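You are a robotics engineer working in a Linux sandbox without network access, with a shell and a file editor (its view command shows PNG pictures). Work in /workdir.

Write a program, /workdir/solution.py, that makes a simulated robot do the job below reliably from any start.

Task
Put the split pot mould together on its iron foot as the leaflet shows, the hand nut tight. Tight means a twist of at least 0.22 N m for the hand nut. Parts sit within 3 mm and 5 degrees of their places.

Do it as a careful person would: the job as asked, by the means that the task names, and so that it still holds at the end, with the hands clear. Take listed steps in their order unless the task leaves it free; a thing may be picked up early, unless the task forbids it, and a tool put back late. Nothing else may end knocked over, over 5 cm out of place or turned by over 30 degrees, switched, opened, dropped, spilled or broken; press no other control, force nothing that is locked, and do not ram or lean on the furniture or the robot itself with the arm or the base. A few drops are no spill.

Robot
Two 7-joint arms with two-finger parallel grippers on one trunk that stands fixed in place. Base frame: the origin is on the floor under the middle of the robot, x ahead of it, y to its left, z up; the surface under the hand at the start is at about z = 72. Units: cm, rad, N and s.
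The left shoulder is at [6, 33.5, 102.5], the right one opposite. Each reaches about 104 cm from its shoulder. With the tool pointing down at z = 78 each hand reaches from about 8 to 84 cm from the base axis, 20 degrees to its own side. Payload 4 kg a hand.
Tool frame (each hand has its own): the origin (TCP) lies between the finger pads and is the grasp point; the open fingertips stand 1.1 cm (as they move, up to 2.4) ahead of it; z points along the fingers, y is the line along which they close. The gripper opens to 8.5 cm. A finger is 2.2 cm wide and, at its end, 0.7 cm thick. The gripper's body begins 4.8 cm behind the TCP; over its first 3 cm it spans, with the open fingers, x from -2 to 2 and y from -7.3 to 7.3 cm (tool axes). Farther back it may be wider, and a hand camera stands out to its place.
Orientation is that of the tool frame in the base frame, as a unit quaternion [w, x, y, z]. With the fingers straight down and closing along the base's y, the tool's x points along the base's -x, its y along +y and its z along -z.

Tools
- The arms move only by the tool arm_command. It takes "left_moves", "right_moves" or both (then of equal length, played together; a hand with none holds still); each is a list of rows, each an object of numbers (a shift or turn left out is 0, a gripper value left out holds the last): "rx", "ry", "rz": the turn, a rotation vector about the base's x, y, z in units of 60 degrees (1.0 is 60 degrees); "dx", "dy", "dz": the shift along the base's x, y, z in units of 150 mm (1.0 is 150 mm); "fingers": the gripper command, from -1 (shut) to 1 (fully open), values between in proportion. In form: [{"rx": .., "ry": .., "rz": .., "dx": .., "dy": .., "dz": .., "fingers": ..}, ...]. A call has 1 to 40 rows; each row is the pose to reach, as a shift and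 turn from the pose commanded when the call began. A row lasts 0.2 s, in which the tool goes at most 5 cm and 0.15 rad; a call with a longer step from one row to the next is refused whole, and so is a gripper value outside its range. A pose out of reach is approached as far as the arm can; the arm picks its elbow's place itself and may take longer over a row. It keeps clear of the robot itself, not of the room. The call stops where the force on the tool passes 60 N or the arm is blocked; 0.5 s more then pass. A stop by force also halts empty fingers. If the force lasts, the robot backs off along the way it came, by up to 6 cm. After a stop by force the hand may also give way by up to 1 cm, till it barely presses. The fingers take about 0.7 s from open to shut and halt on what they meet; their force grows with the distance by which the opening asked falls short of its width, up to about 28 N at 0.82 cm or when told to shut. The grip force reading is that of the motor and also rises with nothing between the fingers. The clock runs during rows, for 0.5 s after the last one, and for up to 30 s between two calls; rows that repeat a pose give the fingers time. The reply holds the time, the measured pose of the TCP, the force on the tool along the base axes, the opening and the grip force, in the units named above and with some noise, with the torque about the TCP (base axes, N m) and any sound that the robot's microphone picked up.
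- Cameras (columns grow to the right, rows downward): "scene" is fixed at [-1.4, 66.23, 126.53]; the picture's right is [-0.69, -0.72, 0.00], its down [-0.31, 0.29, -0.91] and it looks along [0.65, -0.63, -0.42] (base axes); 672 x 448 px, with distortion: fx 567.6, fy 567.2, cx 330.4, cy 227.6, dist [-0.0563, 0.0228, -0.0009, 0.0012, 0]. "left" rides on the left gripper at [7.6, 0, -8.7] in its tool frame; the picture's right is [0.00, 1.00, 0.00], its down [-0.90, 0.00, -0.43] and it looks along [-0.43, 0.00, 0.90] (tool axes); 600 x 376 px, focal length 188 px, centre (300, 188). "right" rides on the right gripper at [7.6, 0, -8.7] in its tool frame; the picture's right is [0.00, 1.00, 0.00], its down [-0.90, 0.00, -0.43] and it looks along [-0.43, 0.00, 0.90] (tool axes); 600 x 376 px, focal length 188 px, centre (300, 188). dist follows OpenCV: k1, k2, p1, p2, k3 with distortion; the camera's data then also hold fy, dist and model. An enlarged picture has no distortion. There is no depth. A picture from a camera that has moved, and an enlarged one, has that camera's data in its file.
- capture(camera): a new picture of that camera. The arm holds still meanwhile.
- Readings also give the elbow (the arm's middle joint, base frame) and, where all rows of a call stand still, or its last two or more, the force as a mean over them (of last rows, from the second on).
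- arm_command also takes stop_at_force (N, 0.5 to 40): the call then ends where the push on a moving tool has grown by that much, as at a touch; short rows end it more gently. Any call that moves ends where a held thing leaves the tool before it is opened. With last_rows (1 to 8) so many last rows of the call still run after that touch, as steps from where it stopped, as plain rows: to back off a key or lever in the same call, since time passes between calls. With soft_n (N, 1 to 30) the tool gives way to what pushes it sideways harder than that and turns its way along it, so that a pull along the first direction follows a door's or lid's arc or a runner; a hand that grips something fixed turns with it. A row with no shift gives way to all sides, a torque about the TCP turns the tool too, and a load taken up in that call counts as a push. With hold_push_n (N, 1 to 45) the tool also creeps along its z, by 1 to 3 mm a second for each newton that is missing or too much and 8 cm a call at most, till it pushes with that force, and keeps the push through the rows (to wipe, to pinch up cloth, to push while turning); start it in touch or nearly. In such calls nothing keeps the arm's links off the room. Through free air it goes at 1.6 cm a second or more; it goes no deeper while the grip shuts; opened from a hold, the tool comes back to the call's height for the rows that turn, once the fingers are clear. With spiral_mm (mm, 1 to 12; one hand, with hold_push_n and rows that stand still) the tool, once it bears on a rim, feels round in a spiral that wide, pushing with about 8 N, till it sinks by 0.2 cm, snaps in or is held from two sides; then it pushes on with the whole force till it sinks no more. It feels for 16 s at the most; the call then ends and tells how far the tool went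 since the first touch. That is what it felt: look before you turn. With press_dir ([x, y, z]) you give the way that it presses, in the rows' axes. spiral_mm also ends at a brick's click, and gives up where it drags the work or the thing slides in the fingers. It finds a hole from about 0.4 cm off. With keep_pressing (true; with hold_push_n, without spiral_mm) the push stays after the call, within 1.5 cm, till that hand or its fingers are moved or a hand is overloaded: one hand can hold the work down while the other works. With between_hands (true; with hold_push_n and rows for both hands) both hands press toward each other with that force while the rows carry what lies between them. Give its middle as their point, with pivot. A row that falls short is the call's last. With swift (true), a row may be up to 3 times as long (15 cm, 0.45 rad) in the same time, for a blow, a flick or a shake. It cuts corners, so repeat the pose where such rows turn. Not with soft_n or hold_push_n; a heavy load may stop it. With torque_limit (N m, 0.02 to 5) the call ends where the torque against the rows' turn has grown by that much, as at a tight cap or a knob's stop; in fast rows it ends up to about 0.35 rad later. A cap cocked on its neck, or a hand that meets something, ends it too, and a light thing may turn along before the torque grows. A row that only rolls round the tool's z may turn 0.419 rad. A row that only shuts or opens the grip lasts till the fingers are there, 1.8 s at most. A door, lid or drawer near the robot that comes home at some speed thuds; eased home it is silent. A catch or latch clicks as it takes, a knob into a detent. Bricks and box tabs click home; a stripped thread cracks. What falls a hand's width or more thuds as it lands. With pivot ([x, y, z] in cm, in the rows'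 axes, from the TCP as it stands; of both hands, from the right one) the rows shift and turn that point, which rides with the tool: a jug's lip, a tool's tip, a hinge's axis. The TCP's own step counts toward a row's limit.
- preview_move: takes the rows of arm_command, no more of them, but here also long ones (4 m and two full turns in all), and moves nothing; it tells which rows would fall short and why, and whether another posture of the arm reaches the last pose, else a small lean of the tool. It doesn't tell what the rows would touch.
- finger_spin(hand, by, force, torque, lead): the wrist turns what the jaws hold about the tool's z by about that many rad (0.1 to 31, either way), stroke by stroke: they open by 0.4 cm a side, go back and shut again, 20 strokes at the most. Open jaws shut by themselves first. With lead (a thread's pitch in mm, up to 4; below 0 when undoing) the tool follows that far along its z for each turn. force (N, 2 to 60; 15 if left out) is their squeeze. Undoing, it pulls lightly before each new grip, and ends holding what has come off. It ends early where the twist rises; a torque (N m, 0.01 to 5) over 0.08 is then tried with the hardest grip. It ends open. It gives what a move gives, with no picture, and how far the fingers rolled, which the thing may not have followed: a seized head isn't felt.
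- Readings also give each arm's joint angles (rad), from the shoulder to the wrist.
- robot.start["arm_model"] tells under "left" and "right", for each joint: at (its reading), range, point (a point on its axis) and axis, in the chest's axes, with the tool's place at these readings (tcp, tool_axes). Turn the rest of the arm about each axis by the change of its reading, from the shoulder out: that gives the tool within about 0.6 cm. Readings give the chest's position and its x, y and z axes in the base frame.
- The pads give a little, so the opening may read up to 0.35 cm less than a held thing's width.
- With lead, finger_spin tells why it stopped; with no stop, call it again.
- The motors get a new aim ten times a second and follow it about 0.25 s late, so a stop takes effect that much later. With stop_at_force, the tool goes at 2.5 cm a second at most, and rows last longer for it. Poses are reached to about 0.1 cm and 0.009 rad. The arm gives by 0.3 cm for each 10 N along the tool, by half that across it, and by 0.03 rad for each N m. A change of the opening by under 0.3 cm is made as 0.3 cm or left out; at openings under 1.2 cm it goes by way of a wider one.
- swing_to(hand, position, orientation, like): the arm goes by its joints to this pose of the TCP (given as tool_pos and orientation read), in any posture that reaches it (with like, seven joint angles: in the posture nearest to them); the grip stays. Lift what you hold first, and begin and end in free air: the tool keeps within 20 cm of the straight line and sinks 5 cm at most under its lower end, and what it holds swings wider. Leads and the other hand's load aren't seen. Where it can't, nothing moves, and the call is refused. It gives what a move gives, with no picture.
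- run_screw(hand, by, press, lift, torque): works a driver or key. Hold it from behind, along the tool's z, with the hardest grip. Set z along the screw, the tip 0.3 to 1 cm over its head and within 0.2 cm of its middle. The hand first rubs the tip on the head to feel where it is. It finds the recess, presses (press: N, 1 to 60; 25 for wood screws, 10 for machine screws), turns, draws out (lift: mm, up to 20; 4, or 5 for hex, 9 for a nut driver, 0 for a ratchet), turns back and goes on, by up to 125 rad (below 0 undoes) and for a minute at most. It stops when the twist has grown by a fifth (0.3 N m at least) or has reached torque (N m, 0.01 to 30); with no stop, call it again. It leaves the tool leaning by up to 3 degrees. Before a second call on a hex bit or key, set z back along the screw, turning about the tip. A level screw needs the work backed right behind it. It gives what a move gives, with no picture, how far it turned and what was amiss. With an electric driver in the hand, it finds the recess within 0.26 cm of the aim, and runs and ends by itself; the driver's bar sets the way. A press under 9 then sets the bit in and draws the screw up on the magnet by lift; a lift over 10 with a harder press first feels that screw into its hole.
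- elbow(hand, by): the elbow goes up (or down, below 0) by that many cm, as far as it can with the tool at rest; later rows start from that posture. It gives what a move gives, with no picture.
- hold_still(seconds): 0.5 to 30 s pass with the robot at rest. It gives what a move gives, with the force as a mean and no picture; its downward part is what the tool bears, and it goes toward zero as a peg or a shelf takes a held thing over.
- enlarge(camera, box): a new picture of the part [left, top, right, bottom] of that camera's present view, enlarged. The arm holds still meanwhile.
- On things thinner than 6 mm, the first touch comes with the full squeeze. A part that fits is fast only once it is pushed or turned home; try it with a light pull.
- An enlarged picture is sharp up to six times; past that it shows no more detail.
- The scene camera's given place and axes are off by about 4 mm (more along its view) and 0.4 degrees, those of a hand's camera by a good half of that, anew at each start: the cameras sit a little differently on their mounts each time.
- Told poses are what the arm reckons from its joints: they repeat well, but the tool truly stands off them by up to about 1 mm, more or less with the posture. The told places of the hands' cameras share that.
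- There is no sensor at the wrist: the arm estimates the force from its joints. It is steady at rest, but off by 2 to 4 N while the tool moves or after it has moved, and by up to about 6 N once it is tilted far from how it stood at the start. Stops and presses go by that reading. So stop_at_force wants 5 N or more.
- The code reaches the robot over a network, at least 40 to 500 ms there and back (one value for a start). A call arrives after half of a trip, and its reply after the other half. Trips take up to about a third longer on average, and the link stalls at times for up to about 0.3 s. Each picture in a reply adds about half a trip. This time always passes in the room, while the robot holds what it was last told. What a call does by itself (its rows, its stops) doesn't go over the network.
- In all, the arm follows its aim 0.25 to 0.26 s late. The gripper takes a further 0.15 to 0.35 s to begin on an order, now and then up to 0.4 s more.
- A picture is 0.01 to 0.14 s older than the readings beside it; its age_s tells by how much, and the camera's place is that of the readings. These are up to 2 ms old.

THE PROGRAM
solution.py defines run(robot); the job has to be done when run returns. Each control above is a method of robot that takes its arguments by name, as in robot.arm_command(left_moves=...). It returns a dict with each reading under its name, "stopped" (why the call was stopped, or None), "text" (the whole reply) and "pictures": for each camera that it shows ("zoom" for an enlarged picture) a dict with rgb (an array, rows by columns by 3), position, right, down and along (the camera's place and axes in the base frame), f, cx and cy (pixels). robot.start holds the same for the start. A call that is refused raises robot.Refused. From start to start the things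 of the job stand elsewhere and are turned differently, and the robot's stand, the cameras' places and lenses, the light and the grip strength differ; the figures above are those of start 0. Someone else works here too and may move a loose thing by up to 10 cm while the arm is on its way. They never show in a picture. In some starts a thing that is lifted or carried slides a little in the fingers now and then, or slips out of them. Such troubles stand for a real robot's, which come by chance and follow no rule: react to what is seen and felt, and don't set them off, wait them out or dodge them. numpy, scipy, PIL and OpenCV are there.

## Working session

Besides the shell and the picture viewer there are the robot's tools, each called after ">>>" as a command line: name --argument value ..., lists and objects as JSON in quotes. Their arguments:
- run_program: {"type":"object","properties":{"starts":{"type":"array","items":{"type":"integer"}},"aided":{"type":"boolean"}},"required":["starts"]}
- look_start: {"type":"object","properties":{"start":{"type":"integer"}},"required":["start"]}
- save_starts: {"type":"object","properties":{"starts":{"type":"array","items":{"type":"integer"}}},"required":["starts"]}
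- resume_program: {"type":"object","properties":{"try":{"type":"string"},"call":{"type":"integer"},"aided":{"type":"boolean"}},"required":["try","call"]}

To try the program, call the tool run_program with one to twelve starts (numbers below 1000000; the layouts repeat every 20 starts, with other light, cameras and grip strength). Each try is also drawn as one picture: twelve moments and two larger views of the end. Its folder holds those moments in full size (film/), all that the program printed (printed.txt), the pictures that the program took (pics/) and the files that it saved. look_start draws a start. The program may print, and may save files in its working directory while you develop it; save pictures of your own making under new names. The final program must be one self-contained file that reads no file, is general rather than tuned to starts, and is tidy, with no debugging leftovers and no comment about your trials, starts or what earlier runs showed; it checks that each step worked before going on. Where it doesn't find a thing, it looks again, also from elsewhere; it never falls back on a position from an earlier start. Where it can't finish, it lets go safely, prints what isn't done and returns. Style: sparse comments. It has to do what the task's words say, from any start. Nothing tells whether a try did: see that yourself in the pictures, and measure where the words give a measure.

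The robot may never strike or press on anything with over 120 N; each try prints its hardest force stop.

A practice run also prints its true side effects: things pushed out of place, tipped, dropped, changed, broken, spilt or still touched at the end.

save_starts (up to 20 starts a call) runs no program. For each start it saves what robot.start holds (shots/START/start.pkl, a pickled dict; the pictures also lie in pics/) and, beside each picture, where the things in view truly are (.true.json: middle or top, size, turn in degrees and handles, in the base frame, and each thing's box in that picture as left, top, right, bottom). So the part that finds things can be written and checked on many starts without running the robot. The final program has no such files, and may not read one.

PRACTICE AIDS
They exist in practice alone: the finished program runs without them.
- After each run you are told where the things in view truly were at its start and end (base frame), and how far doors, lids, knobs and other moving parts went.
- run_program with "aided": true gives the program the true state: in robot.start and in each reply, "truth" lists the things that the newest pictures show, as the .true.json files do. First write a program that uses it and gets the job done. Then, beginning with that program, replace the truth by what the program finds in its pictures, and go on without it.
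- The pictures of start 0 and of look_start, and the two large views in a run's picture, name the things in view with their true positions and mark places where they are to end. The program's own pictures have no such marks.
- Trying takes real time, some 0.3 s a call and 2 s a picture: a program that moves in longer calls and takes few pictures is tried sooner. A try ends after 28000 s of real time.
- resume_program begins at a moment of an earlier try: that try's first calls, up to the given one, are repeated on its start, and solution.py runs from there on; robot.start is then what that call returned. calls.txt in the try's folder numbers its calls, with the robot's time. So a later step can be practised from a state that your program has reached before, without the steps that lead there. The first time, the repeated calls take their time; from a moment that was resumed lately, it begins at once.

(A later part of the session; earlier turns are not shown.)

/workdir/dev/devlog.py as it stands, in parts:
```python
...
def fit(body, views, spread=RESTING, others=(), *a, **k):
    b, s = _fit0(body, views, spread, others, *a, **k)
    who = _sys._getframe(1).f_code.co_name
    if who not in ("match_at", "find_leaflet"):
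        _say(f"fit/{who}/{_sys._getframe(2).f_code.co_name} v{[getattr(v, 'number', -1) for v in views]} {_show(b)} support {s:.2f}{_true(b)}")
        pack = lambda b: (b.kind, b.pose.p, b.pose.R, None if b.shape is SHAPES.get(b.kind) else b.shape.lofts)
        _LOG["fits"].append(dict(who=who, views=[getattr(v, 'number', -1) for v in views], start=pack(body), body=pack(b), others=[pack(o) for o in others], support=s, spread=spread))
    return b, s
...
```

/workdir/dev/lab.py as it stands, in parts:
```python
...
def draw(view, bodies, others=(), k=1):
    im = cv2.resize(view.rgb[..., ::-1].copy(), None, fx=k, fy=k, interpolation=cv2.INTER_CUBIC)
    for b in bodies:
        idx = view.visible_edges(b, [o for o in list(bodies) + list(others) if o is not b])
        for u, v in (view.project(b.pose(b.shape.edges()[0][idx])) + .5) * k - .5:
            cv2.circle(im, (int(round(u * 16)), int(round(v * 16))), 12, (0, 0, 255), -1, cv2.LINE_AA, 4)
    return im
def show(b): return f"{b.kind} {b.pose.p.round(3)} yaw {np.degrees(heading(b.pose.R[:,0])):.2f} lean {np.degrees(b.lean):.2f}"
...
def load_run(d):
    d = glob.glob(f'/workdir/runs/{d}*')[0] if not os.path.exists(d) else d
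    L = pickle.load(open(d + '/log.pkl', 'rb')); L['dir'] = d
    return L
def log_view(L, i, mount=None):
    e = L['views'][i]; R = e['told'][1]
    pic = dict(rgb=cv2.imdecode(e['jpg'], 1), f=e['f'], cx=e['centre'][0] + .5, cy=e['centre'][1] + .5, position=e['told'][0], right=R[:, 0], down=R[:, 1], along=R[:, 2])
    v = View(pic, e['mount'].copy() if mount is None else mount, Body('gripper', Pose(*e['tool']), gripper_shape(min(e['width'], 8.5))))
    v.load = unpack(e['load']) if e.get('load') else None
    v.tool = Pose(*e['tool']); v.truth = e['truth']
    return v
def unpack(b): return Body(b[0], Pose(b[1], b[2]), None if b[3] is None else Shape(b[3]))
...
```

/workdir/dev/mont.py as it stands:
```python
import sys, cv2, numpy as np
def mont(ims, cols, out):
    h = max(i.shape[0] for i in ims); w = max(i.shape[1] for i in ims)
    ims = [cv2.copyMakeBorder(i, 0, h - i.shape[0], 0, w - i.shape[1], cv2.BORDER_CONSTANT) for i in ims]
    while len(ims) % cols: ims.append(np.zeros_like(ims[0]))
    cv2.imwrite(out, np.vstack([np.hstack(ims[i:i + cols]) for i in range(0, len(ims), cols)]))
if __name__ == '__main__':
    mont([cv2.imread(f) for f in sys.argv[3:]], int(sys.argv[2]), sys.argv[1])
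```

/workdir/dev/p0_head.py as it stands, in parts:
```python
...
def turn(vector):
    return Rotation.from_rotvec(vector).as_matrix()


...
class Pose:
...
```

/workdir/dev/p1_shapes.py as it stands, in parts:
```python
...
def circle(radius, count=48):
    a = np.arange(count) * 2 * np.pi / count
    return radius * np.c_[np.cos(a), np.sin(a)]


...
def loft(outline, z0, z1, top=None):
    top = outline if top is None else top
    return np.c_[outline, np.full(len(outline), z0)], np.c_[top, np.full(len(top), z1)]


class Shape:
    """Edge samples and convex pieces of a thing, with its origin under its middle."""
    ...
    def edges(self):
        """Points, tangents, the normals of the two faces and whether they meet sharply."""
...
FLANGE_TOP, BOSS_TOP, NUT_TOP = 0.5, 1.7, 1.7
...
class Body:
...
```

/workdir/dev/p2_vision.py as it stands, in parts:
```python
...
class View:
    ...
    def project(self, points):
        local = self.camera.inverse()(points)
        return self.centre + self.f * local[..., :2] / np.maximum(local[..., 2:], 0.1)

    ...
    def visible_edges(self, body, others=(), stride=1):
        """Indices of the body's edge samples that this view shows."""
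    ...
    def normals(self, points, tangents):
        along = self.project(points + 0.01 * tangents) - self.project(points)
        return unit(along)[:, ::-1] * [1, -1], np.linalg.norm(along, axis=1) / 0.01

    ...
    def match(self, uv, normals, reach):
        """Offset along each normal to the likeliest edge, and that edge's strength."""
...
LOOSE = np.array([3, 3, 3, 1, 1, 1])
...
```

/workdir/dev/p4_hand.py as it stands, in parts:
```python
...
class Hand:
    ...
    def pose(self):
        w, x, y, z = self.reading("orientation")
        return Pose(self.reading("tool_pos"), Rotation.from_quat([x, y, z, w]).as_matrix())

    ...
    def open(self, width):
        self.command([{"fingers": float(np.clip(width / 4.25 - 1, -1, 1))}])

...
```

```bash
cd /workdir/dev; cat devlog.py lab.py sab.py; cat /tmp/brief.sh; ls /workdir /workdir/runs | head -80; cat /tmp/t8.py /tmp/t12.py
```

```text
# ---------------------------------------------------------------- development log (not in the final file)
import pickle as _pk, time as _time, traceback as _tb, sys as _sys
np.set_printoptions(suppress=True, linewidth=220, precision=2)
_LOG = dict(views=[], calls=[], fits=[])
_T = {"truth": [], "t": 0.0}
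_K = {'iron mould foot': 'foot', 'dovetailed core': 'core', 'wide mould cheek': 'wide', 'narrow mould cheek': 'narrow', 'clamp plate': 'plate', 'hand nut': 'nut'}
def _say(*a):
    print(f"[{len(_LOG['calls'])} {_T['t']:.0f}s]", *a, file=_OUT, flush=True)
_OUT = open("dev.txt", "w")
def _show(b): return f"{b.kind} {b.pose.p.round(2)} yaw {np.degrees(heading(b.pose.R[:,0])):.1f} lean {np.degrees(b.lean):.1f}"
def _true(b):
    c = [t for t in _T["truth"] if _K.get(t["name"]) == b.kind]
    if not c: return ""
    t = min(c, key=lambda t: length(t["centre"] - b.middle))
    return f" | true {t['centre'][:2]} z{t['foot_top_z']} yaw {t['yaw']} tilt {t['tilt']}"
class _Spy:
    def __init__(s, robot): s._r = robot; s.start = robot.start; s.Refused = robot.Refused
    def __getattr__(s, name):
        f = getattr(s._r, name)
        def g(**kw):
            try: r = f(**kw)
            except s._r.Refused as e:
                _say("REFUSED", name, e); raise
            _T["t"] = r.get("time", _T["t"])
            if r.get("truth"): _T["truth"] = r["truth"]
            _LOG["calls"].append((name, kw, {k: v for k, v in r.items() if k not in ("pictures", "text")}))
            if name in ("enlarge", "capture"): return r
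            if name == "hold_still": return r
            h = kw.get("hand") or ("left" if "left_moves" in kw else "right")
            opts = {k: v for k, v in kw.items() if not k.endswith("_moves") and k != "hand"}
            if h + "_tool_pos" not in r and name != "preview_move":
                _say(name, "NO READINGS", list(r)); return r
            if name == "preview_move":
                _say(name, h, r["text"][:300]); return r
            _say("  ", name if name != "arm_command" else f"cmd{len(kw[h + '_moves'])}", h[0], opts or "", np.array(r[h + "_tool_pos"]), "F", np.array(r[h + "_contact_force"]), "M", np.array(r[h + "_moment"]), "w", r[h + "_width"], "j7", r[h + "_joint angles"][6], "STOP " + str(r["stopped"])[:110] if r["stopped"] else "", *[f"{k}={v}" for k, v in r.items() if not k.startswith(("left", "right", "chest", "stopped")) and k not in ("pictures", "text", "truth", "time", "stopped")])
            if name != "arm_command" or "spiral_mm" in kw: _say("     TEXT", [l for l in r["text"].split("\n") if not l.startswith(("left_", "right_", "chest", "time", "truth"))][:4])
            return r
        return g
_pic0 = Hand.picture
def _pic(self, box, at_load=False):
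    v = _pic0(self, box, at_load); v.number = len(_LOG["views"])
    _LOG["views"].append(dict(jpg=cv2.imencode(".png", v.rgb)[1], f=v.f, centre=v.centre, told=(v.told.p, v.told.R), mount=self.mount.copy(), hand=self.name, tool=(self.pose.p, self.pose.R), width=self.width, load=None if v.load is None else (v.load.kind, v.load.pose.p, v.load.pose.R, None), truth=_T["truth"], call=len(_LOG["calls"])))
    return v
Hand.picture = _pic
_fit0 = fit
def fit(body, views, spread=RESTING, others=(), *a, **k):
    b, s = _fit0(body, views, spread, others, *a, **k)
    who = _sys._getframe(1).f_code.co_name
    if who not in ("match_at", "find_leaflet"):
        _say(f"fit/{who}/{_sys._getframe(2).f_code.co_name} v{[getattr(v, 'number', -1) for v in views]} {_show(b)} support {s:.2f}{_true(b)}")
        pack = lambda b: (b.kind, b.pose.p, b.pose.R, None if b.shape is SHAPES.get(b.kind) else b.shape.lofts)
        _LOG["fits"].append(dict(who=who, views=[getattr(v, 'number', -1) for v in views], start=pack(body), body=pack(b), others=[pack(o) for o in others], support=s, spread=spread))
    return b, s
def _trace(name, after=None):
    f = getattr(Job, name)
    def g(self, *a, **k):
        t = _time.process_time()
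        _say(">", name, *[x if isinstance(x, str) else x.name for x in a if isinstance(x, (str, Hand))])
        try: r = f(self, *a, **k)
        except Trouble as e:
            _say("TROUBLE in", name, e); raise
        if after: _say("<", name, f"cpu {_time.process_time() - t:.1f}", after(self, r, *a))
        return r
    setattr(Job, name, g)
def _plan_text(j, r, *a):
    h, p, g = r
    return f"{h.name} {_show(p)} top {g.from_top} centre {g.centre} z {g.pose.R[:, 2]} y {g.pose.R[:, 1]} tilt {tilt(p.pose @ g.pose):.2f} wind {h.wind(p.pose @ g.pose):.2f} slack {h.slack(p.pose @ g.pose):.1f}"
_trace("survey", lambda j, r, *a: "\n      ".join(_show(b) for b in j.obstacles()))
_trace("calibrate", lambda j, r, h: f"mount {h.mount[:3].round(3).tolist()} {(h.mount[3:] * 1000).round(1).tolist()} table {j.table:.2f}")
_trace("plan", _plan_text)
_trace("check_load", lambda j, r, h, *a: f"load {h.load.pose.p.round(3).tolist()} axis {h.load.pose.R[:, 2].round(3).tolist()} x {h.load.pose.R[:, 0].round(3).tolist()}")
_trace("sight", lambda j, r, *a: r and f"seat {r.p.round(3).tolist()} {np.degrees(heading(r.R[:,0])):.2f}")
_trace("insert", lambda j, r, h, s: f"off {s.inverse()(h.held.pose.p)}")
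_trace("inspect", lambda j, r, b: f"suspect {_show(b)} -> {r and _show(r) + ' up ' + str(r.pose.R[2]) + _true(r)}")
for _n in ("add", "grasp", "release", "screw", "pass_over", "set_down", "leave"): _trace(_n)
_sight0 = sightings
def sightings(*a):
    for b, s in _sight0(*a):
        if _sys._getframe(1).f_code.co_name != "find": _say(f"sighting {_show(b)} {s:.2f}")
        yield b, s
_search0 = search
def search(*a, **k):
    b, s = _search0(*a, **k)
    if _sys._getframe(1).f_code.co_name in ("find_foot", "find_parts") or _sys._getframe(2).f_code.co_name == "find_parts" and _sys._getframe(1).f_code.co_name == "<listcomp>": _say(f"search {_show(b)} {s:.2f}")
    return b, s
_run0 = run
def run(robot):
    try:
        _run0(_Spy(robot))
    except Exception:
        _say(_tb.format_exc()); print(_tb.format_exc()[-600:])
    finally:
        _say("cpu", _time.process_time())
        _pk.dump(_LOG, open("log.pkl", "wb"))
import sys, pickle, glob, time, os
sys.path.insert(0, '/workdir/dev')
from mont import mont
for f in sorted(glob.glob('/workdir/dev/p[0-9]_*.py')):
    exec(compile(open(f).read(), f, 'exec'))
KIND = {'iron mould foot': 'foot', 'dovetailed core': 'core', 'wide mould cheek': 'wide', 'narrow mould cheek': 'narrow', 'clamp plate': 'plate', 'hand nut': 'nut'}
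def truth_bodies(T):
    return [Body(KIND[t['name']], Pose([t['centre'][0], t['centre'][1], t['foot_top_z'][0]], turn(Z * np.radians(t['yaw'])))) for t in T if t['name'] in KIND]
def mkview(e, mount=None):
    g = Body('gripper', Pose(*e['pose']), gripper_shape(e.get('width', 8.5))) if e.get('pose') is not None else None
    return View(e['pic'], np.zeros(6) if mount is None else mount, g)
def draw(view, bodies, others=(), k=1):
    im = cv2.resize(view.rgb[..., ::-1].copy(), None, fx=k, fy=k, interpolation=cv2.INTER_CUBIC)
    for b in bodies:
        idx = view.visible_edges(b, [o for o in list(bodies) + list(others) if o is not b])
        for u, v in (view.project(b.pose(b.shape.edges()[0][idx])) + .5) * k - .5:
            cv2.circle(im, (int(round(u * 16)), int(round(v * 16))), 12, (0, 0, 255), -1, cv2.LINE_AA, 4)
    return im
def show(b): return f"{b.kind} {b.pose.p.round(3)} yaw {np.degrees(heading(b.pose.R[:,0])):.2f} lean {np.degrees(b.lean):.2f}"
import json
def shot_truth(s):
    T = {}
    for c in ('scene', 'left', 'right'):
        for t in json.load(open(f'/workdir/shots/{s}/pics/000_{c}.true.json'))['things']: T[(t['name'], tuple(t['centre']))] = t
    return list(T.values())
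def shot_views(s):
    st = pickle.load(open(f'/workdir/shots/{s}/start.pkl', 'rb'))
    return [mkview(dict(pic=st['pictures'][h], pose=(st[h + '_tool_pos'], DOWN))) for h in ('left', 'right')], st
np.set_printoptions(suppress=True, linewidth=200)
def load_run(d):
    d = glob.glob(f'/workdir/runs/{d}*')[0] if not os.path.exists(d) else d
    L = pickle.load(open(d + '/log.pkl', 'rb')); L['dir'] = d
    return L
def log_view(L, i, mount=None):
    e = L['views'][i]; R = e['told'][1]
    pic = dict(rgb=cv2.imdecode(e['jpg'], 1), f=e['f'], cx=e['centre'][0] + .5, cy=e['centre'][1] + .5, position=e['told'][0], right=R[:, 0], down=R[:, 1], along=R[:, 2])
    v = View(pic, e['mount'].copy() if mount is None else mount, Body('gripper', Pose(*e['tool']), gripper_shape(min(e['width'], 8.5))))
    v.load = unpack(e['load']) if e.get('load') else None
    v.tool = Pose(*e['tool']); v.truth = e['truth']
    return v
def unpack(b): return Body(b[0], Pose(b[1], b[2]), None if b[3] is None else Shape(b[3]))
def draw_fits(L, numbers, out='/tmp/m.png', cols=2):
    ims = []
    for n in numbers:
        fs = [f for f in L['fits'] if n in f['views']]
        v = log_view(L, n)
        im = draw(v, [unpack(fs[-1]['body'])], [unpack(o) for o in fs[-1]['others']]) if fs else v.rgb[..., ::-1].copy()
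        cv2.putText(im, f"v{n} " + (f"{fs[-1]['support']:.2f}" if fs else ''), (4, 16), 0, 0.55, (255, 0, 255), 2); ims.append(im)
    mont(ims, cols, out)

_SAB = dict(kinds=None, rng=None)
_lift0 = Job.lift
def _lift(self, hand):
    _lift0(self, hand)
    if _SAB["rng"] is None:
        _SAB["rng"] = np.random.default_rng(int(abs(sum(self.robot.start["left_tool_pos"])) * 100) + _SEED)
        _SAB["kinds"] = set(_KINDS)
    rng, kind = _SAB["rng"], hand.load.kind
    if kind not in _SAB["kinds"]: return
    _SAB["kinds"].discard(kind)
    _say("SABOTAGE", kind)
    if kind in ("plate", "nut"):
        if not all(h.calibrated for h in self.hands): return
        level = 0.0 if kind == "nut" and self.robot.start["left_tool_pos"][2] > _SPLIT else 1.0
        self.receiving_grips = lambda h, k: [(0.0, g) for g in side_grips(k) if abs(g.pose.R[2, 2] - level) < 0.01]
        try: taker = self.pass_over(hand)
        finally: del self.receiving_grips
        taker.rest = onto(taker.load.pose.R.T @ -Z, Z)
        self.set_down(taker)
        self.loose.pop()
    else:
        a = rng.uniform(0, 6.28); axis = np.array([np.cos(a), np.sin(a), 0])
        goal = hand.aim.turned(axis * rng.uniform(0.45, 0.65)) + -Z * 3.5
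        hand.move(goal)
        hand.load = None; hand.open(8.5)
    robot_wait = self.robot.hold_still(seconds=2)
    raise Trouble("dropped on purpose")
Job.lift = _lift
_put0 = Job.put_on
def _put(self, hand, seat):
    if seat and hand.load.kind == "narrow" and not _SAB.get("moved"):
        _SAB["moved"] = True; _say("SABOTAGE foot")
        move = Pose(self.foot.pose.p + [3, -5, 0], turn(Z * 0.5)) @ Pose(-self.foot.pose.p)
        self.foot, seat = self.foot.at(move @ self.foot.pose), move @ seat
    return _put0(self, hand, seat)
Job.put_on = _put
_SEED, _KINDS, _SPLIT = 0, ("plate", "nut"), 111
#!/bin/sh
grep -v "^\[[0-9]* [0-9]*s\]    cmd.*[0-9] $\|TEXT\|^      [a-z]* \[\|fit/calibrate\|> plan\|> check_load\|> sight\|> insert\|> release\|fit/identify\|fit/<listcomp>\|fit/find_foot" $1/dev.txt | cut -c1-${2:-200}
/workdir:
dev
pics
runs
shots
solution.py
start0

/workdir/runs:
002_start0
003_start17
004_start4
005_start20
005_start21
005_start22
005_start23
007_start9
008_start9
009_start9
010_start9
011_start9
012_start4
013_start4
014_start0
014_start1
014_start10
014_start13
014_start16
014_start19
014_start2
014_start20
015_start4
016_start4
016_start9
017_start0
017_start4
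018_start0
018_start4
exec(open('/workdir/dev/lab.py').read())
class Fake:
    def __init__(s,st): s.start=st
def leaf(T):
    tl=[t for t in T if t['name']=='leaflet']
    if not tl: return None
    R=turn(Z*np.radians(tl[0]['yaw']+90)); return Body('leaflet',Pose(np.array([*tl[0]['centre'][:2],72])-R[:,0]*9.65,R))
def mk(s):
    st=pickle.load(open(f'/workdir/shots/{s}/start.pkl','rb')); T=shot_truth(s); B=truth_bodies(T)
    j=Job(Fake(st)); j.leaflet=leaf(T); j.foot=[b for b in B if b.kind=='foot'][0]; j.loose=[b for b in B if b.kind!='foot']; j.homes=[b.middle for b in j.loose]
    return j
exec(open('/workdir/dev/lab.py').read())
for d in ('016_start4','016_start9','017_start0','017_start4'):
    L=load_run(d); groups={}
    for f in L['fits']:
        if len(f['views'])==4 and f['who'] in('identify','<listcomp>'): groups.setdefault(tuple(f['views']),[]).append(f)
    for vs,fs in groups.items():
        views=[log_view(L,i) for i in vs]
        f=max(fs,key=lambda f:f['support']); b=unpack(f['body']); others=[unpack(o) for o in f['others']]
        T=[t for t in views[-1].truth if KIND.get(t['name'])==b.kind]
        dist=min([length(np.array(t['centre'][:2])-b.middle[:2]) for t in T] or [99])
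        print(d,vs[0],b.kind,f"sup {f['support']:.2f} colour {colour_share(b,views,72,others):.2f} dist {dist:.1f} lean {np.degrees(b.lean):.0f}", [round(fit(b,[v],RESTING/100,others,(0.08,))[1],2) for v in views])
```

```bash
cd /workdir; sh /tmp/brief.sh runs/018_start4 190 | tail -70
```

```text
[518 1350s] sighting nut [28.12 13.37 73.64] yaw 81.2 lean 90.0 0.21
[518 1350s] sighting nut [27.55 -6.48 71.99] yaw 16.3 lean 0.0 0.26
[518 1350s] sighting nut [ 27.56 -19.44  71.99] yaw 23.6 lean 0.0 0.23
[518 1350s] sighting nut [ 26.15 -16.47  71.99] yaw 22.0 lean 0.0 0.18
[518 1350s] > inspect
[526 1368s] < inspect cpu 6.9 suspect nut [ 33.36 -15.13  71.99] yaw -1.0 lean 0.0 -> None
[526 1368s] > inspect
[535 1395s] < inspect cpu 6.7 suspect nut [26.44 24.43 73.64] yaw -179.9 lean 90.0 -> None
[535 1395s] sighting nut [48.67 -0.09 82.23] yaw -67.2 lean 90.0 0.00
[535 1395s] sighting nut [44.27 -0.7  82.23] yaw -141.6 lean 90.0 0.02
[535 1395s] sighting nut [44.28 -7.53 82.23] yaw 156.4 lean 90.0 0.02
[535 1395s] sighting nut [48.24 -7.58 82.23] yaw -133.7 lean 90.0 0.01
[549 1440s] search foot [45.53 -2.45 71.99] yaw 166.3 lean 0.0 0.70
[549 1440s] search foot [45.51 -2.46 71.99] yaw 166.2 lean 0.0 0.73
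[549 1440s] sighting nut [45.73 -3.1  82.69] yaw 28.5 lean 0.0 0.02
[549 1440s] sighting nut [ 33.26 -15.05  73.69] yaw -150.8 lean 180.0 0.59
[549 1440s] sighting nut [23.18  3.93 73.64] yaw 68.5 lean 90.0 0.15
[549 1440s] sighting nut [21.88  2.22 73.64] yaw 23.1 lean 90.0 0.15
[549 1440s] sighting nut [27.66 -6.43 71.99] yaw 10.8 lean 0.0 0.13
[549 1440s] sighting nut [24.72 32.02 73.69] yaw -154.3 lean 180.0 0.08
[549 1440s] sighting nut [ 27.7  -24.88  71.99] yaw 13.0 lean 0.0 0.08
[549 1440s] > inspect
[557 1462s] < inspect cpu 6.7 suspect nut [ 33.26 -15.05  73.69] yaw -150.8 lean 180.0 -> None
[557 1462s] > inspect
[566 1490s] < inspect cpu 6.9 suspect nut [21.88  2.22 73.64] yaw 23.1 lean 90.0 -> None
[566 1490s] sighting nut [47.79 -2.36 82.23] yaw -83.4 lean 90.0 0.02
[566 1490s] sighting nut [43.84 -8.36 82.29] yaw -170.1 lean 180.0 0.01
[566 1490s] < survey cpu 57.0 leaflet [65.85 20.64 72.  ] yaw 0.8 lean 0.0
[566 1490s] > add nut
[566 1490s] TROUBLE in add no hand nut can be seen
[566 1490s] > survey
[576 1533s] search foot [45.51 -2.46 71.99] yaw 166.2 lean 0.0 0.69
[576 1533s] search foot [45.52 -2.47 71.99] yaw 166.4 lean 0.0 0.72
[576 1533s] sighting nut [45.54 -2.78 82.69] yaw 22.6 lean 0.0 0.02
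[576 1533s] sighting nut [ 33.32 -15.11  71.99] yaw -1.2 lean 0.0 0.62
[576 1533s] sighting nut [26.56 24.4  73.64] yaw -179.2 lean 90.0 0.28
[576 1533s] sighting nut [27.92 13.35 73.64] yaw 81.0 lean 90.0 0.21
[576 1533s] sighting nut [27.53 -6.4  71.99] yaw 15.7 lean 0.0 0.26
[576 1533s] sighting nut [ 27.41 -19.34  71.99] yaw 23.8 lean 0.0 0.23
[576 1533s] sighting nut [25.89 15.03 73.64] yaw -129.5 lean 90.0 0.04
[576 1533s] > inspect
[584 1551s] < inspect cpu 6.9 suspect nut [ 33.32 -15.11  71.99] yaw -1.2 lean 0.0 -> None
[584 1551s] > inspect
[593 1579s] < inspect cpu 7.7 suspect nut [26.56 24.4  73.64] yaw -179.2 lean 90.0 -> None
[593 1579s] sighting nut [48.82 -2.55 82.23] yaw 89.5 lean 90.0 0.00
[593 1579s] sighting nut [48.82 -1.39 82.23] yaw 88.3 lean 90.0 0.00
[593 1579s] sighting nut [44.29 -0.72 82.23] yaw -141.3 lean 90.0 0.02
[593 1579s] sighting nut [44.27 -7.56 82.23] yaw 156.4 lean 90.0 0.02
[593 1579s] sighting nut [47.69 -5.25 82.23] yaw 40.7 lean 90.0 0.00
[607 1625s] search foot [45.52 -2.47 71.99] yaw 166.4 lean 0.0 0.70
[607 1625s] search foot [45.51 -2.49 71.99] yaw 166.2 lean 0.0 0.73
[607 1625s] sighting nut [45.54 -2.78 82.69] yaw 4.0 lean 0.0 0.01
[607 1625s] sighting nut [ 33.26 -15.06  73.69] yaw -150.7 lean 180.0 0.59
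[607 1625s] sighting nut [24.02  3.63 73.69] yaw -161.5 lean 180.0 0.13
[607 1625s] sighting nut [21.68  1.98 73.64] yaw 23.5 lean 90.0 0.16
[607 1625s] sighting nut [27.5  -6.23 73.69] yaw -172.6 lean 180.0 0.13
[607 1625s] sighting nut [25.91 32.01 71.99] yaw 12.5 lean 0.0 0.09
[607 1625s] sighting nut [ 27.7  -24.86  71.99] yaw 16.9 lean 0.0 0.07
[607 1625s] > inspect
[615 1647s] < inspect cpu 7.9 suspect nut [ 33.26 -15.06  73.69] yaw -150.7 lean 180.0 -> None
[615 1647s] > inspect
[624 1677s] < inspect cpu 7.4 suspect nut [21.68  1.98 73.64] yaw 23.5 lean 90.0 -> None
[624 1677s] sighting nut [47.79 -2.38 82.23] yaw -84.2 lean 90.0 0.02
[624 1677s] sighting nut [41.14 -6.08 82.29] yaw -169.7 lean 180.0 0.00
[624 1677s] sighting nut [48.85 -2.87 82.23] yaw 93.2 lean 90.0 0.00
[624 1677s] < survey cpu 59.6 leaflet [65.85 20.64 72.  ] yaw 0.8 lean 0.0
[624 1677s] > add nut
[624 1677s] TROUBLE in add no hand nut can be seen
[624 1677s] > leave
[625 1703s] cpu 385.740151681
```

```bash
cd /workdir; cat > /tmp/t13.py <<'E'
exec(open('/workdir/dev/lab.py').read())
L=load_run('018_start4'); groups={}
for f in L['fits']:
    if len(f['views'])==4 and f['who'] in('identify','<listcomp>'): groups.setdefault(tuple(f['views']),[]).append(f)
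ims=[]
for vs,fs in groups.items():
    f=max(fs,key=lambda f:f['support']); b=unpack(f['body'])
    print(vs,show(b),round(f['support'],2))
    if b.kind=='nut' and abs(b.pose.p[1]+15)<2 and not ims:
        for i in vs:
            v=log_view(L,i); ims+= [v.rgb[...,::-1].copy(), draw(v,[b])]
mont(ims,2,'/tmp/m.png')
E
python /tmp/t13.py
```

```text
(71, 72, 73, 74) plate [ 33.195 -15.173  73.72 ] yaw -175.35 lean 179.50 0.95
(95, 96, 97, 98) nut [ 33.314 -15.073  71.546] yaw 26.41 lean 3.15 0.76
(99, 100, 101, 102) nut [ 26.497 -17.844  73.334] yaw 4.86 lean 61.05 0.57
(109, 110, 111, 112) nut [ 33.324 -14.968  71.544] yaw 26.40 lean 2.37 0.76
(113, 114, 115, 116) nut [26.803  5.378 72.691] yaw 3.67 lean 38.39 0.35
(121, 122, 123, 124) nut [ 33.299 -15.031  71.514] yaw 25.60 lean 1.42 0.83
(125, 126, 127, 128) nut [27.103 24.537 73.199] yaw 169.31 lean 57.59 0.46
(135, 136, 137, 138) nut [ 33.302 -15.036  71.556] yaw 26.29 lean 1.28 0.86
(139, 140, 141, 142) nut [23.282  5.845 72.017] yaw -65.68 lean 14.02 0.44
(147, 148, 149, 150) nut [ 33.296 -15.027  71.548] yaw -4.22 lean 1.41 0.8
(151, 152, 153, 154) nut [26.64  24.461 74.118] yaw 45.96 lean 162.92 0.45
(161, 162, 163, 164) nut [ 33.312 -15.03   71.528] yaw -3.72 lean 1.41 0.82
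(165, 166, 167, 168) nut [23.038  6.284 71.987] yaw 21.29 lean 1.95 0.4
(173, 174, 175, 176) nut [ 33.307 -15.024  71.546] yaw -3.43 lean 1.18 0.83
(177, 178, 179, 180) nut [27.734 24.654 73.013] yaw 14.04 lean 45.04 0.47
(187, 188, 189, 190) nut [ 33.302 -15.051  71.504] yaw -3.60 lean 1.28 0.84
(191, 192, 193, 194) nut [21.333 -1.375 73.634] yaw -172.63 lean 77.96 0.42
(199, 200, 201, 202) nut [ 33.305 -15.036  71.546] yaw -3.58 lean 1.79 0.82
(203, 204, 205, 206) nut [27.888 24.448 73.51 ] yaw -53.20 lean 60.41 0.47
(213, 214, 215, 216) nut [ 33.313 -15.016  71.536] yaw -3.57 lean 1.20 0.81
(217, 218, 219, 220) nut [21.686 -1.219 73.912] yaw -134.62 lean 84.66 0.42
(225, 226, 227, 228) nut [ 33.289 -15.036  71.536] yaw -3.72 lean 1.57 0.86
(229, 230, 231, 232) nut [27.69  26.418 72.865] yaw -10.68 lean 39.48 0.46
(239, 240, 241, 242) nut [ 33.297 -15.044  71.563] yaw -3.48 lean 2.05 0.83
(243, 244, 245, 246) nut [23.417 -1.204 73.807] yaw -119.21 lean 103.09 0.4
```

View /tmp/m.png

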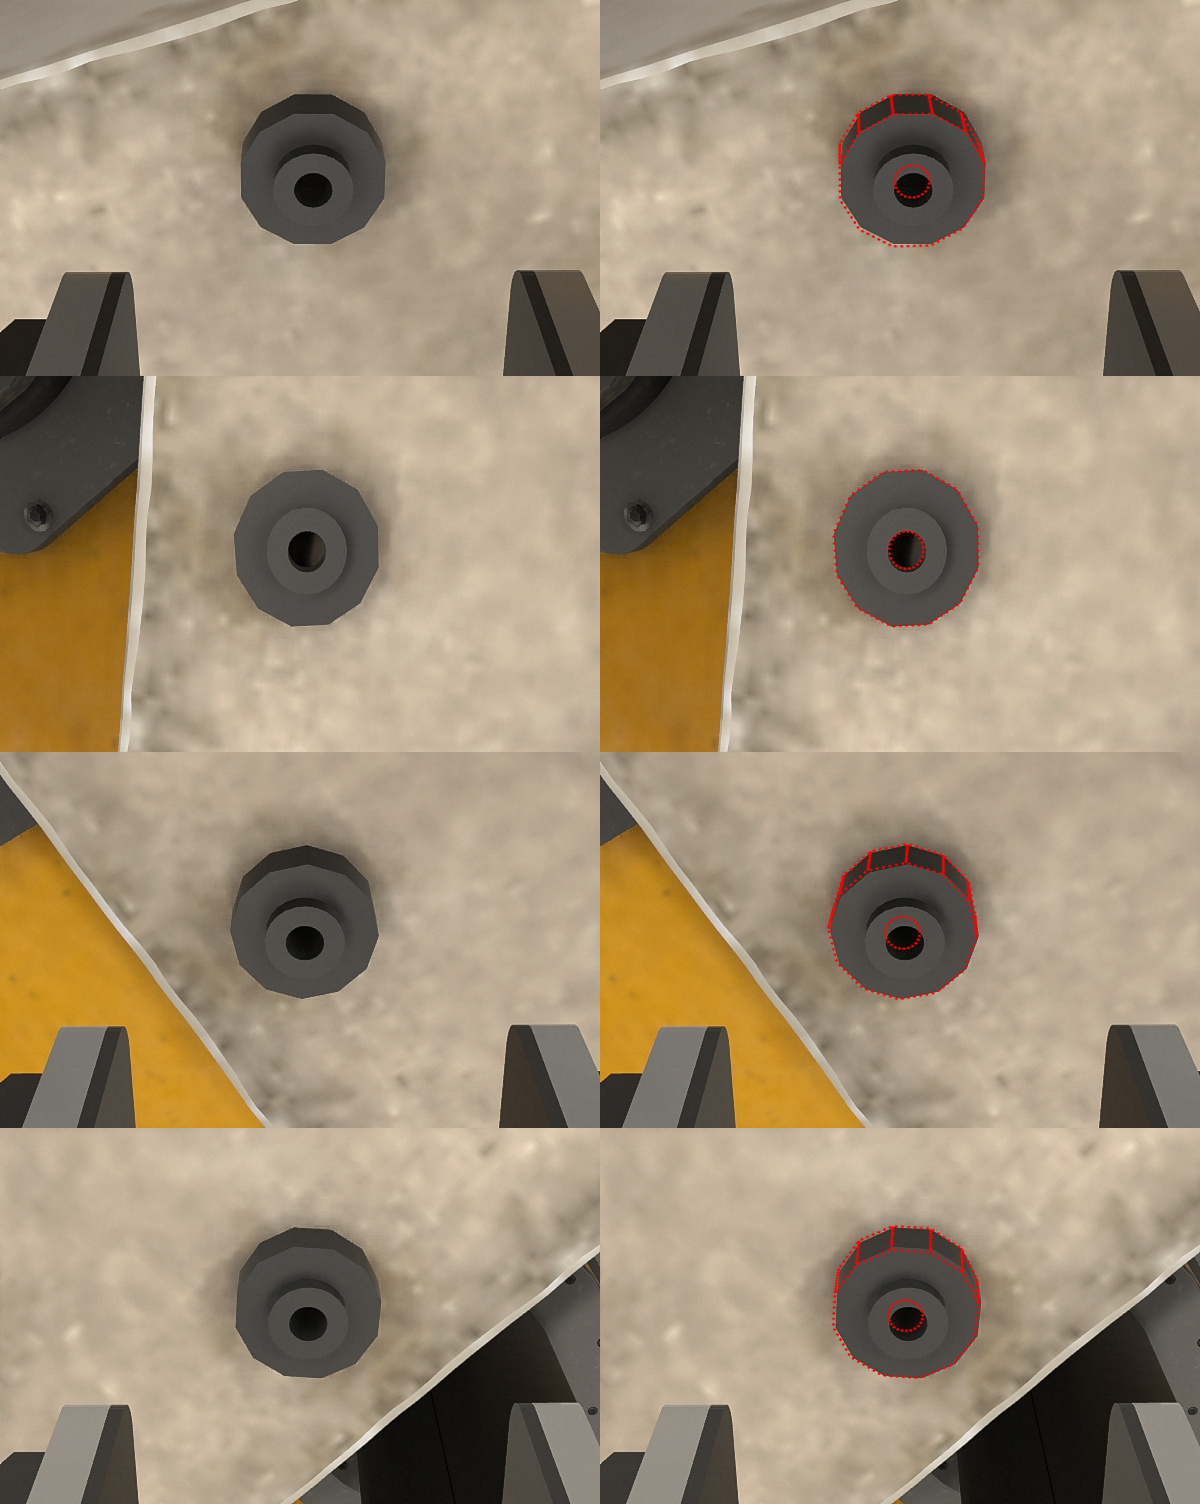

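```bash
cd /workdir; cat > /tmp/t14.py <<'E'
exec(open('/workdir/dev/lab.py').read())
L=load_run('018_start4')
views=[log_view(L,i) for i in (135,136,137,138)]
for r in (0.8,0.83,0.86,0.9):
  for h in (0.35,0.4,0.45,0.5,0.55):
    sh=Shape([loft(circle(r),0,h),loft(circle(1.7,12),h,NUT_TOP)],[loft(circle(0.4,24),0,NUT_TOP)],symmetry=12)
    b=Body('nut',Pose([33.302,-15.036,73.7],turn(Z*np.radians(26.3))@turn(X*np.pi)),sh)
    b,s=fit(b,views,LOOSE); b,s=fit(b,views,LOOSE,reaches=(0.05,0.03))
    idx=[]; miss=[]
    for v in views:
        i=v.visible_edges(b); P,T=sh.edges()[:2]; pts=b.pose(P[i]); uv=v.project(pts); n,_=v.normals(pts,T[i]@b.pose.R.T); o,st=v.match(uv,n,3); miss+=list(np.minimum(abs(o[st>0.3]),2))
    print(r,h,show(b),round(s,2),round(np.mean(miss),3))
E
python /tmp/t14.py
```

```text
0.8 0.35 nut [ 33.292 -14.985  73.595] yaw 26.22 lean 177.66 0.59 1.003
0.8 0.4 nut [ 33.288 -14.989  73.661] yaw 26.47 lean 178.12 0.58 1.0
0.8 0.45 nut [ 33.286 -14.996  73.699] yaw 26.56 lean 178.88 0.59 0.931
0.8 0.5 nut [ 33.282 -15.     73.733] yaw 26.58 lean 178.83 0.61 0.874
0.8 0.55 nut [ 33.283 -15.004  73.769] yaw 26.46 lean 179.05 0.6 0.9
0.83 0.35 nut [ 33.29  -14.992  73.595] yaw 26.27 lean 178.42 0.63 0.98
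0.83 0.4 nut [ 33.291 -14.983  73.646] yaw 26.29 lean 177.72 0.63 0.991
0.83 0.45 nut [ 33.29  -14.99   73.698] yaw 26.49 lean 178.61 0.62 0.983
0.83 0.5 nut [ 33.285 -14.997  73.733] yaw 26.56 lean 178.87 0.62 0.959
0.83 0.55 nut [ 33.284 -15.002  73.77 ] yaw 26.48 lean 179.05 0.63 0.96
0.86 0.35 nut [ 33.286 -14.988  73.637] yaw 26.28 lean 177.82 0.64 1.023
0.86 0.4 nut [ 33.287 -14.993  73.669] yaw 26.47 lean 178.45 0.67 0.986
0.86 0.45 nut [ 33.284 -14.994  73.692] yaw 26.54 lean 178.72 0.69 0.946
0.86 0.5 nut [ 33.278 -14.997  73.729] yaw 26.59 lean 178.53 0.7 0.959
0.86 0.55 nut [ 33.279 -15.003  73.771] yaw 26.49 lean 178.84 0.7 0.96
0.9 0.35 nut [ 33.286 -15.007  73.684] yaw 26.30 lean 179.31 0.69 1.032
0.9 0.4 nut [ 33.287 -15.007  73.681] yaw 26.57 lean 179.52 0.78 0.927
0.9 0.45 nut [ 33.286 -15.007  73.704] yaw 26.54 lean 179.18 0.84 0.84
0.9 0.5 nut [ 33.287 -15.006  73.733] yaw 26.60 lean 179.16 0.85 0.807
0.9 0.55 nut [ 33.287 -15.005  73.764] yaw 26.45 lean 179.21 0.84 0.828
```

```bash
cd /workdir; sh /tmp/brief.sh runs/018_start0 210 | grep -n "add wide" | head; sh /tmp/brief.sh runs/018_start0 210 | awk '/add wide/{c++} c>=1' | head -90
```

```text
96:[123 270s] > add wide
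125:[162 354s] > add wide
136:[172 382s] > add wide
147:[182 408s] > add wide
158:[192 433s] > add wide
169:[202 459s] > add wide
180:[212 484s] > add wide
[123 270s] > add wide
[123 270s] < plan cpu 0.9 left wide [58.75  4.25 71.99] yaw 173.7 lean 0.0 top True centre [-0.03 -1.9   5.  ] z [ 0.  0. -1.] y [1. 0. 0.] tilt 0.00 wind 0.96 slack 13.4
[125 274s] fit/measure/sight v[47] foot [45.87  2.58 72.  ] yaw 7.2 lean 0.3 support 0.85 | true [45.7, 2.6] z[72.0, 83.6] yaw 6.0 tilt 0
[126 274s] fit/measure/sight v[48] core [45.86  2.63 73.73] yaw -83.4 lean 0.4 support 0.87 | true [45.7, 2.7] z[73.6, 80.6] yaw -83.0 tilt 0
[126 274s] < sight cpu 0.2 seat [46.209, -0.776, 73.594] -83.41
[128 280s] fit/measure/pick v[49] wide [58.67  4.42 72.03] yaw 173.6 lean 0.1 support 0.97 | true [58.6, 4.4] z[72.0, 79.0] yaw 174.0 tilt 0
[128 280s] > grasp left
[135 292s] fit/check_load/g v[50] wide [58.79  5.02 84.69] yaw 172.9 lean 4.6 support 0.71 | true [58.6, 4.2] z[84.2, 92.0] yaw -179.0 tilt 5
[135 292s] < check_load cpu 0.1 load [1.313, -0.066, 7.431] axis [0.074, 0.01, -0.997] x [-0.014, 1.0, 0.009]
[137 297s] fit/check_load/g v[51] wide [46.16 -1.02 84.52] yaw -83.0 lean 2.9 support 0.61 | true [46.6, -0.9] z[84.1, 91.4] yaw -75.0 tilt 2
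[138 297s] fit/check_load/g v[52] wide [46.17 -1.02 84.51] yaw -82.9 lean 2.9 support 0.65 | true [46.6, -0.9] z[84.1, 91.4] yaw -75.0 tilt 2
[138 297s] < check_load cpu 0.2 load [1.324, -0.016, 7.3] axis [0.122, -0.002, -0.992] x [-0.002, 1.0, -0.002]
[139 297s] fit/check_mould/insert v[53] foot [45.84  2.61 72.  ] yaw 7.4 lean 0.1 support 0.85 | true [45.7, 2.6] z[72.0, 83.6] yaw 6.0 tilt 0
[140 303s]    cmd34 l {'stop_at_force': 7} [44.08 -1.38 87.82] F [-0.5  0.3  1. ] M [-0.21 -0.04  0.2 ] w 2.96 j7 -0.737 STOP stopped in row 18 (left hand): the force on the tool changed by as much as was asked
[141 309s]    cmd2 l {'spiral_mm': 4, 'hold_push_n': 10, 'press_dir': [0, 0, -1]} [44.17 -1.63 82.48] F [-1.  -0.2  1.2] M [-0.11 -0.07 -0.02] w 2.92 j7 -0.724 STOP stopped in row 2 (left hand): it sank and bea
[141 309s] < insert cpu 0.3 off [0.52 0.01 1.78]
[144 312s] fit/confirm/add v[54] wide [46.   -0.78 73.72] yaw -83.7 lean 0.1 support 0.31 | true [46.8, -1.2] z[73.6, 80.6] yaw -76.0 tilt 0
[144 312s] TROUBLE in add the wide cheek isn't seen on its seat
[144 312s] > survey
[154 336s] search foot [45.85  2.62 71.99] yaw 7.2 lean 0.0 0.54
[154 336s] search foot [45.82  2.62 71.99] yaw 4.2 lean 0.0 0.62
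[154 336s] search wide [67.62 -3.46 71.99] yaw -4.1 lean 0.0 0.64
[154 336s] search plate [62.56 16.24 71.99] yaw 2.5 lean 0.0 0.62
[154 336s] search nut [47.73 23.34 71.99] yaw 13.3 lean 0.0 0.69
[154 336s] sighting wide [46.87 -1.25 73.59] yaw -76.2 lean 0.0 0.62
[154 336s] sighting wide [45.61  6.01 73.59] yaw 94.5 lean 0.0 0.02
[154 336s] > inspect
[162 354s] < inspect cpu 2.1 suspect wide [46.87 -1.25 73.59] yaw -76.2 lean 0.0 -> wide [46.83 -1.27 73.68] yaw -76.0 lean 0.4 up [ 0.01 -0.    1.  ] | true [46.8, -1.2] z[73.6, 80.6] yaw -76.0 tilt 0
[162 354s] < survey cpu 3.7 leaflet [74.77 17.79 72.  ] yaw 3.4 lean 0.0
[162 354s] > add wide
[162 354s] TROUBLE in plan neither hand can take the wide cheek
[162 354s] TROUBLE in add neither hand can take the wide cheek
[162 354s] > survey
[172 382s] search foot [45.82  2.62 71.99] yaw 4.2 lean 0.0 0.63
[172 382s] search foot [45.82  2.62 71.99] yaw 4.1 lean 0.0 0.68
[172 382s] search wide [67.62 -3.46 71.99] yaw -4.1 lean 0.0 0.64
[172 382s] search plate [62.56 16.24 71.99] yaw 2.5 lean 0.0 0.62
[172 382s] search nut [47.73 23.34 71.99] yaw 13.3 lean 0.0 0.67
[172 382s] search wide [46.83 -1.27 73.68] yaw -76.0 lean 0.4 0.69
[172 382s] < survey cpu 0.4 leaflet [74.77 17.79 72.  ] yaw 3.4 lean 0.0
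[172 382s] > add wide
[172 382s] TROUBLE in plan neither hand can take the wide cheek
[172 382s] TROUBLE in add neither hand can take the wide cheek
[172 382s] > survey
[182 408s] search foot [45.82  2.62 71.99] yaw 4.1 lean 0.0 0.63
[182 408s] search foot [45.82  2.6  71.99] yaw 4.1 lean 0.0 0.67
[182 408s] search wide [67.62 -3.46 71.99] yaw -4.1 lean 0.0 0.64
[182 408s] search plate [62.56 16.24 71.99] yaw 2.5 lean 0.0 0.62
[182 408s] search nut [47.73 23.34 71.99] yaw 13.3 lean 0.0 0.68
[182 408s] search wide [46.83 -1.27 73.68] yaw -76.0 lean 0.4 0.67
[182 408s] < survey cpu 0.4 leaflet [74.77 17.79 72.  ] yaw 3.4 lean 0.0
[182 408s] > add wide
[182 408s] TROUBLE in plan neither hand can take the wide cheek
[182 408s] TROUBLE in add neither hand can take the wide cheek
[182 408s] > survey
[192 433s] search foot [45.82  2.6  71.99] yaw 4.1 lean 0.0 0.63
[192 433s] search foot [45.84  2.6  71.99] yaw 4.0 lean 0.0 0.67
[192 433s] search wide [67.62 -3.46 71.99] yaw -4.1 lean 0.0 0.63
[192 433s] search plate [62.56 16.24 71.99] yaw 2.5 lean 0.0 0.61
[192 433s] search nut [47.73 23.34 71.99] yaw 13.3 lean 0.0 0.69
[192 433s] search wide [46.83 -1.27 73.68] yaw -76.0 lean 0.4 0.67
[192 433s] < survey cpu 0.4 leaflet [74.77 17.79 72.  ] yaw 3.4 lean 0.0
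[192 433s] > add wide
[192 433s] TROUBLE in plan neither hand can take the wide cheek
[192 433s] TROUBLE in add neither hand can take the wide cheek
[192 433s] > survey
[202 459s] search foot [45.84  2.6  71.99] yaw 4.0 lean 0.0 0.62
[202 459s] search foot [45.84  2.61 71.99] yaw 4.1 lean 0.0 0.67
[202 459s] search wide [67.62 -3.46 71.99] yaw -4.1 lean 0.0 0.63
[202 459s] search plate [62.56 16.24 71.99] yaw 2.5 lean 0.0 0.61
[202 459s] search nut [47.73 23.34 71.99] yaw 13.3 lean 0.0 0.67
[202 459s] search wide [46.83 -1.27 73.68] yaw -76.0 lean 0.4 0.68
[202 459s] < survey cpu 0.4 leaflet [74.77 17.79 72.  ] yaw 3.4 lean 0.0
[202 459s] > add wide
[202 459s] TROUBLE in plan neither hand can take the wide cheek
[202 459s] TROUBLE in add neither hand can take the wide cheek
[202 459s] > survey
[212 484s] search foot [45.84  2.61 71.99] yaw 4.1 lean 0.0 0.62
[212 484s] search foot [45.85  2.6  71.99] yaw 4.1 lean 0.0 0.66
[212 484s] search wide [67.62 -3.46 71.99] yaw -4.1 lean 0.0 0.63
[212 484s] search plate [62.56 16.24 71.99] yaw 2.5 lean 0.0 0.61
[212 484s] search nut [47.73 23.34 71.99] yaw 13.3 lean 0.0 0.66
[212 484s] search wide [46.83 -1.27 73.68] yaw -76.0 lean 0.4 0.67
[212 484s] < survey cpu 0.4 leaflet [74.77 17.79 72.  ] yaw 3.4 lean 0.0
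[212 484s] > add wide
[212 484s] TROUBLE in plan neither hand can take the wide cheek
[212 484s] TROUBLE in add neither hand can take the wide cheek
[212 484s] > leave
[213 490s] cpu 30.62622171
```

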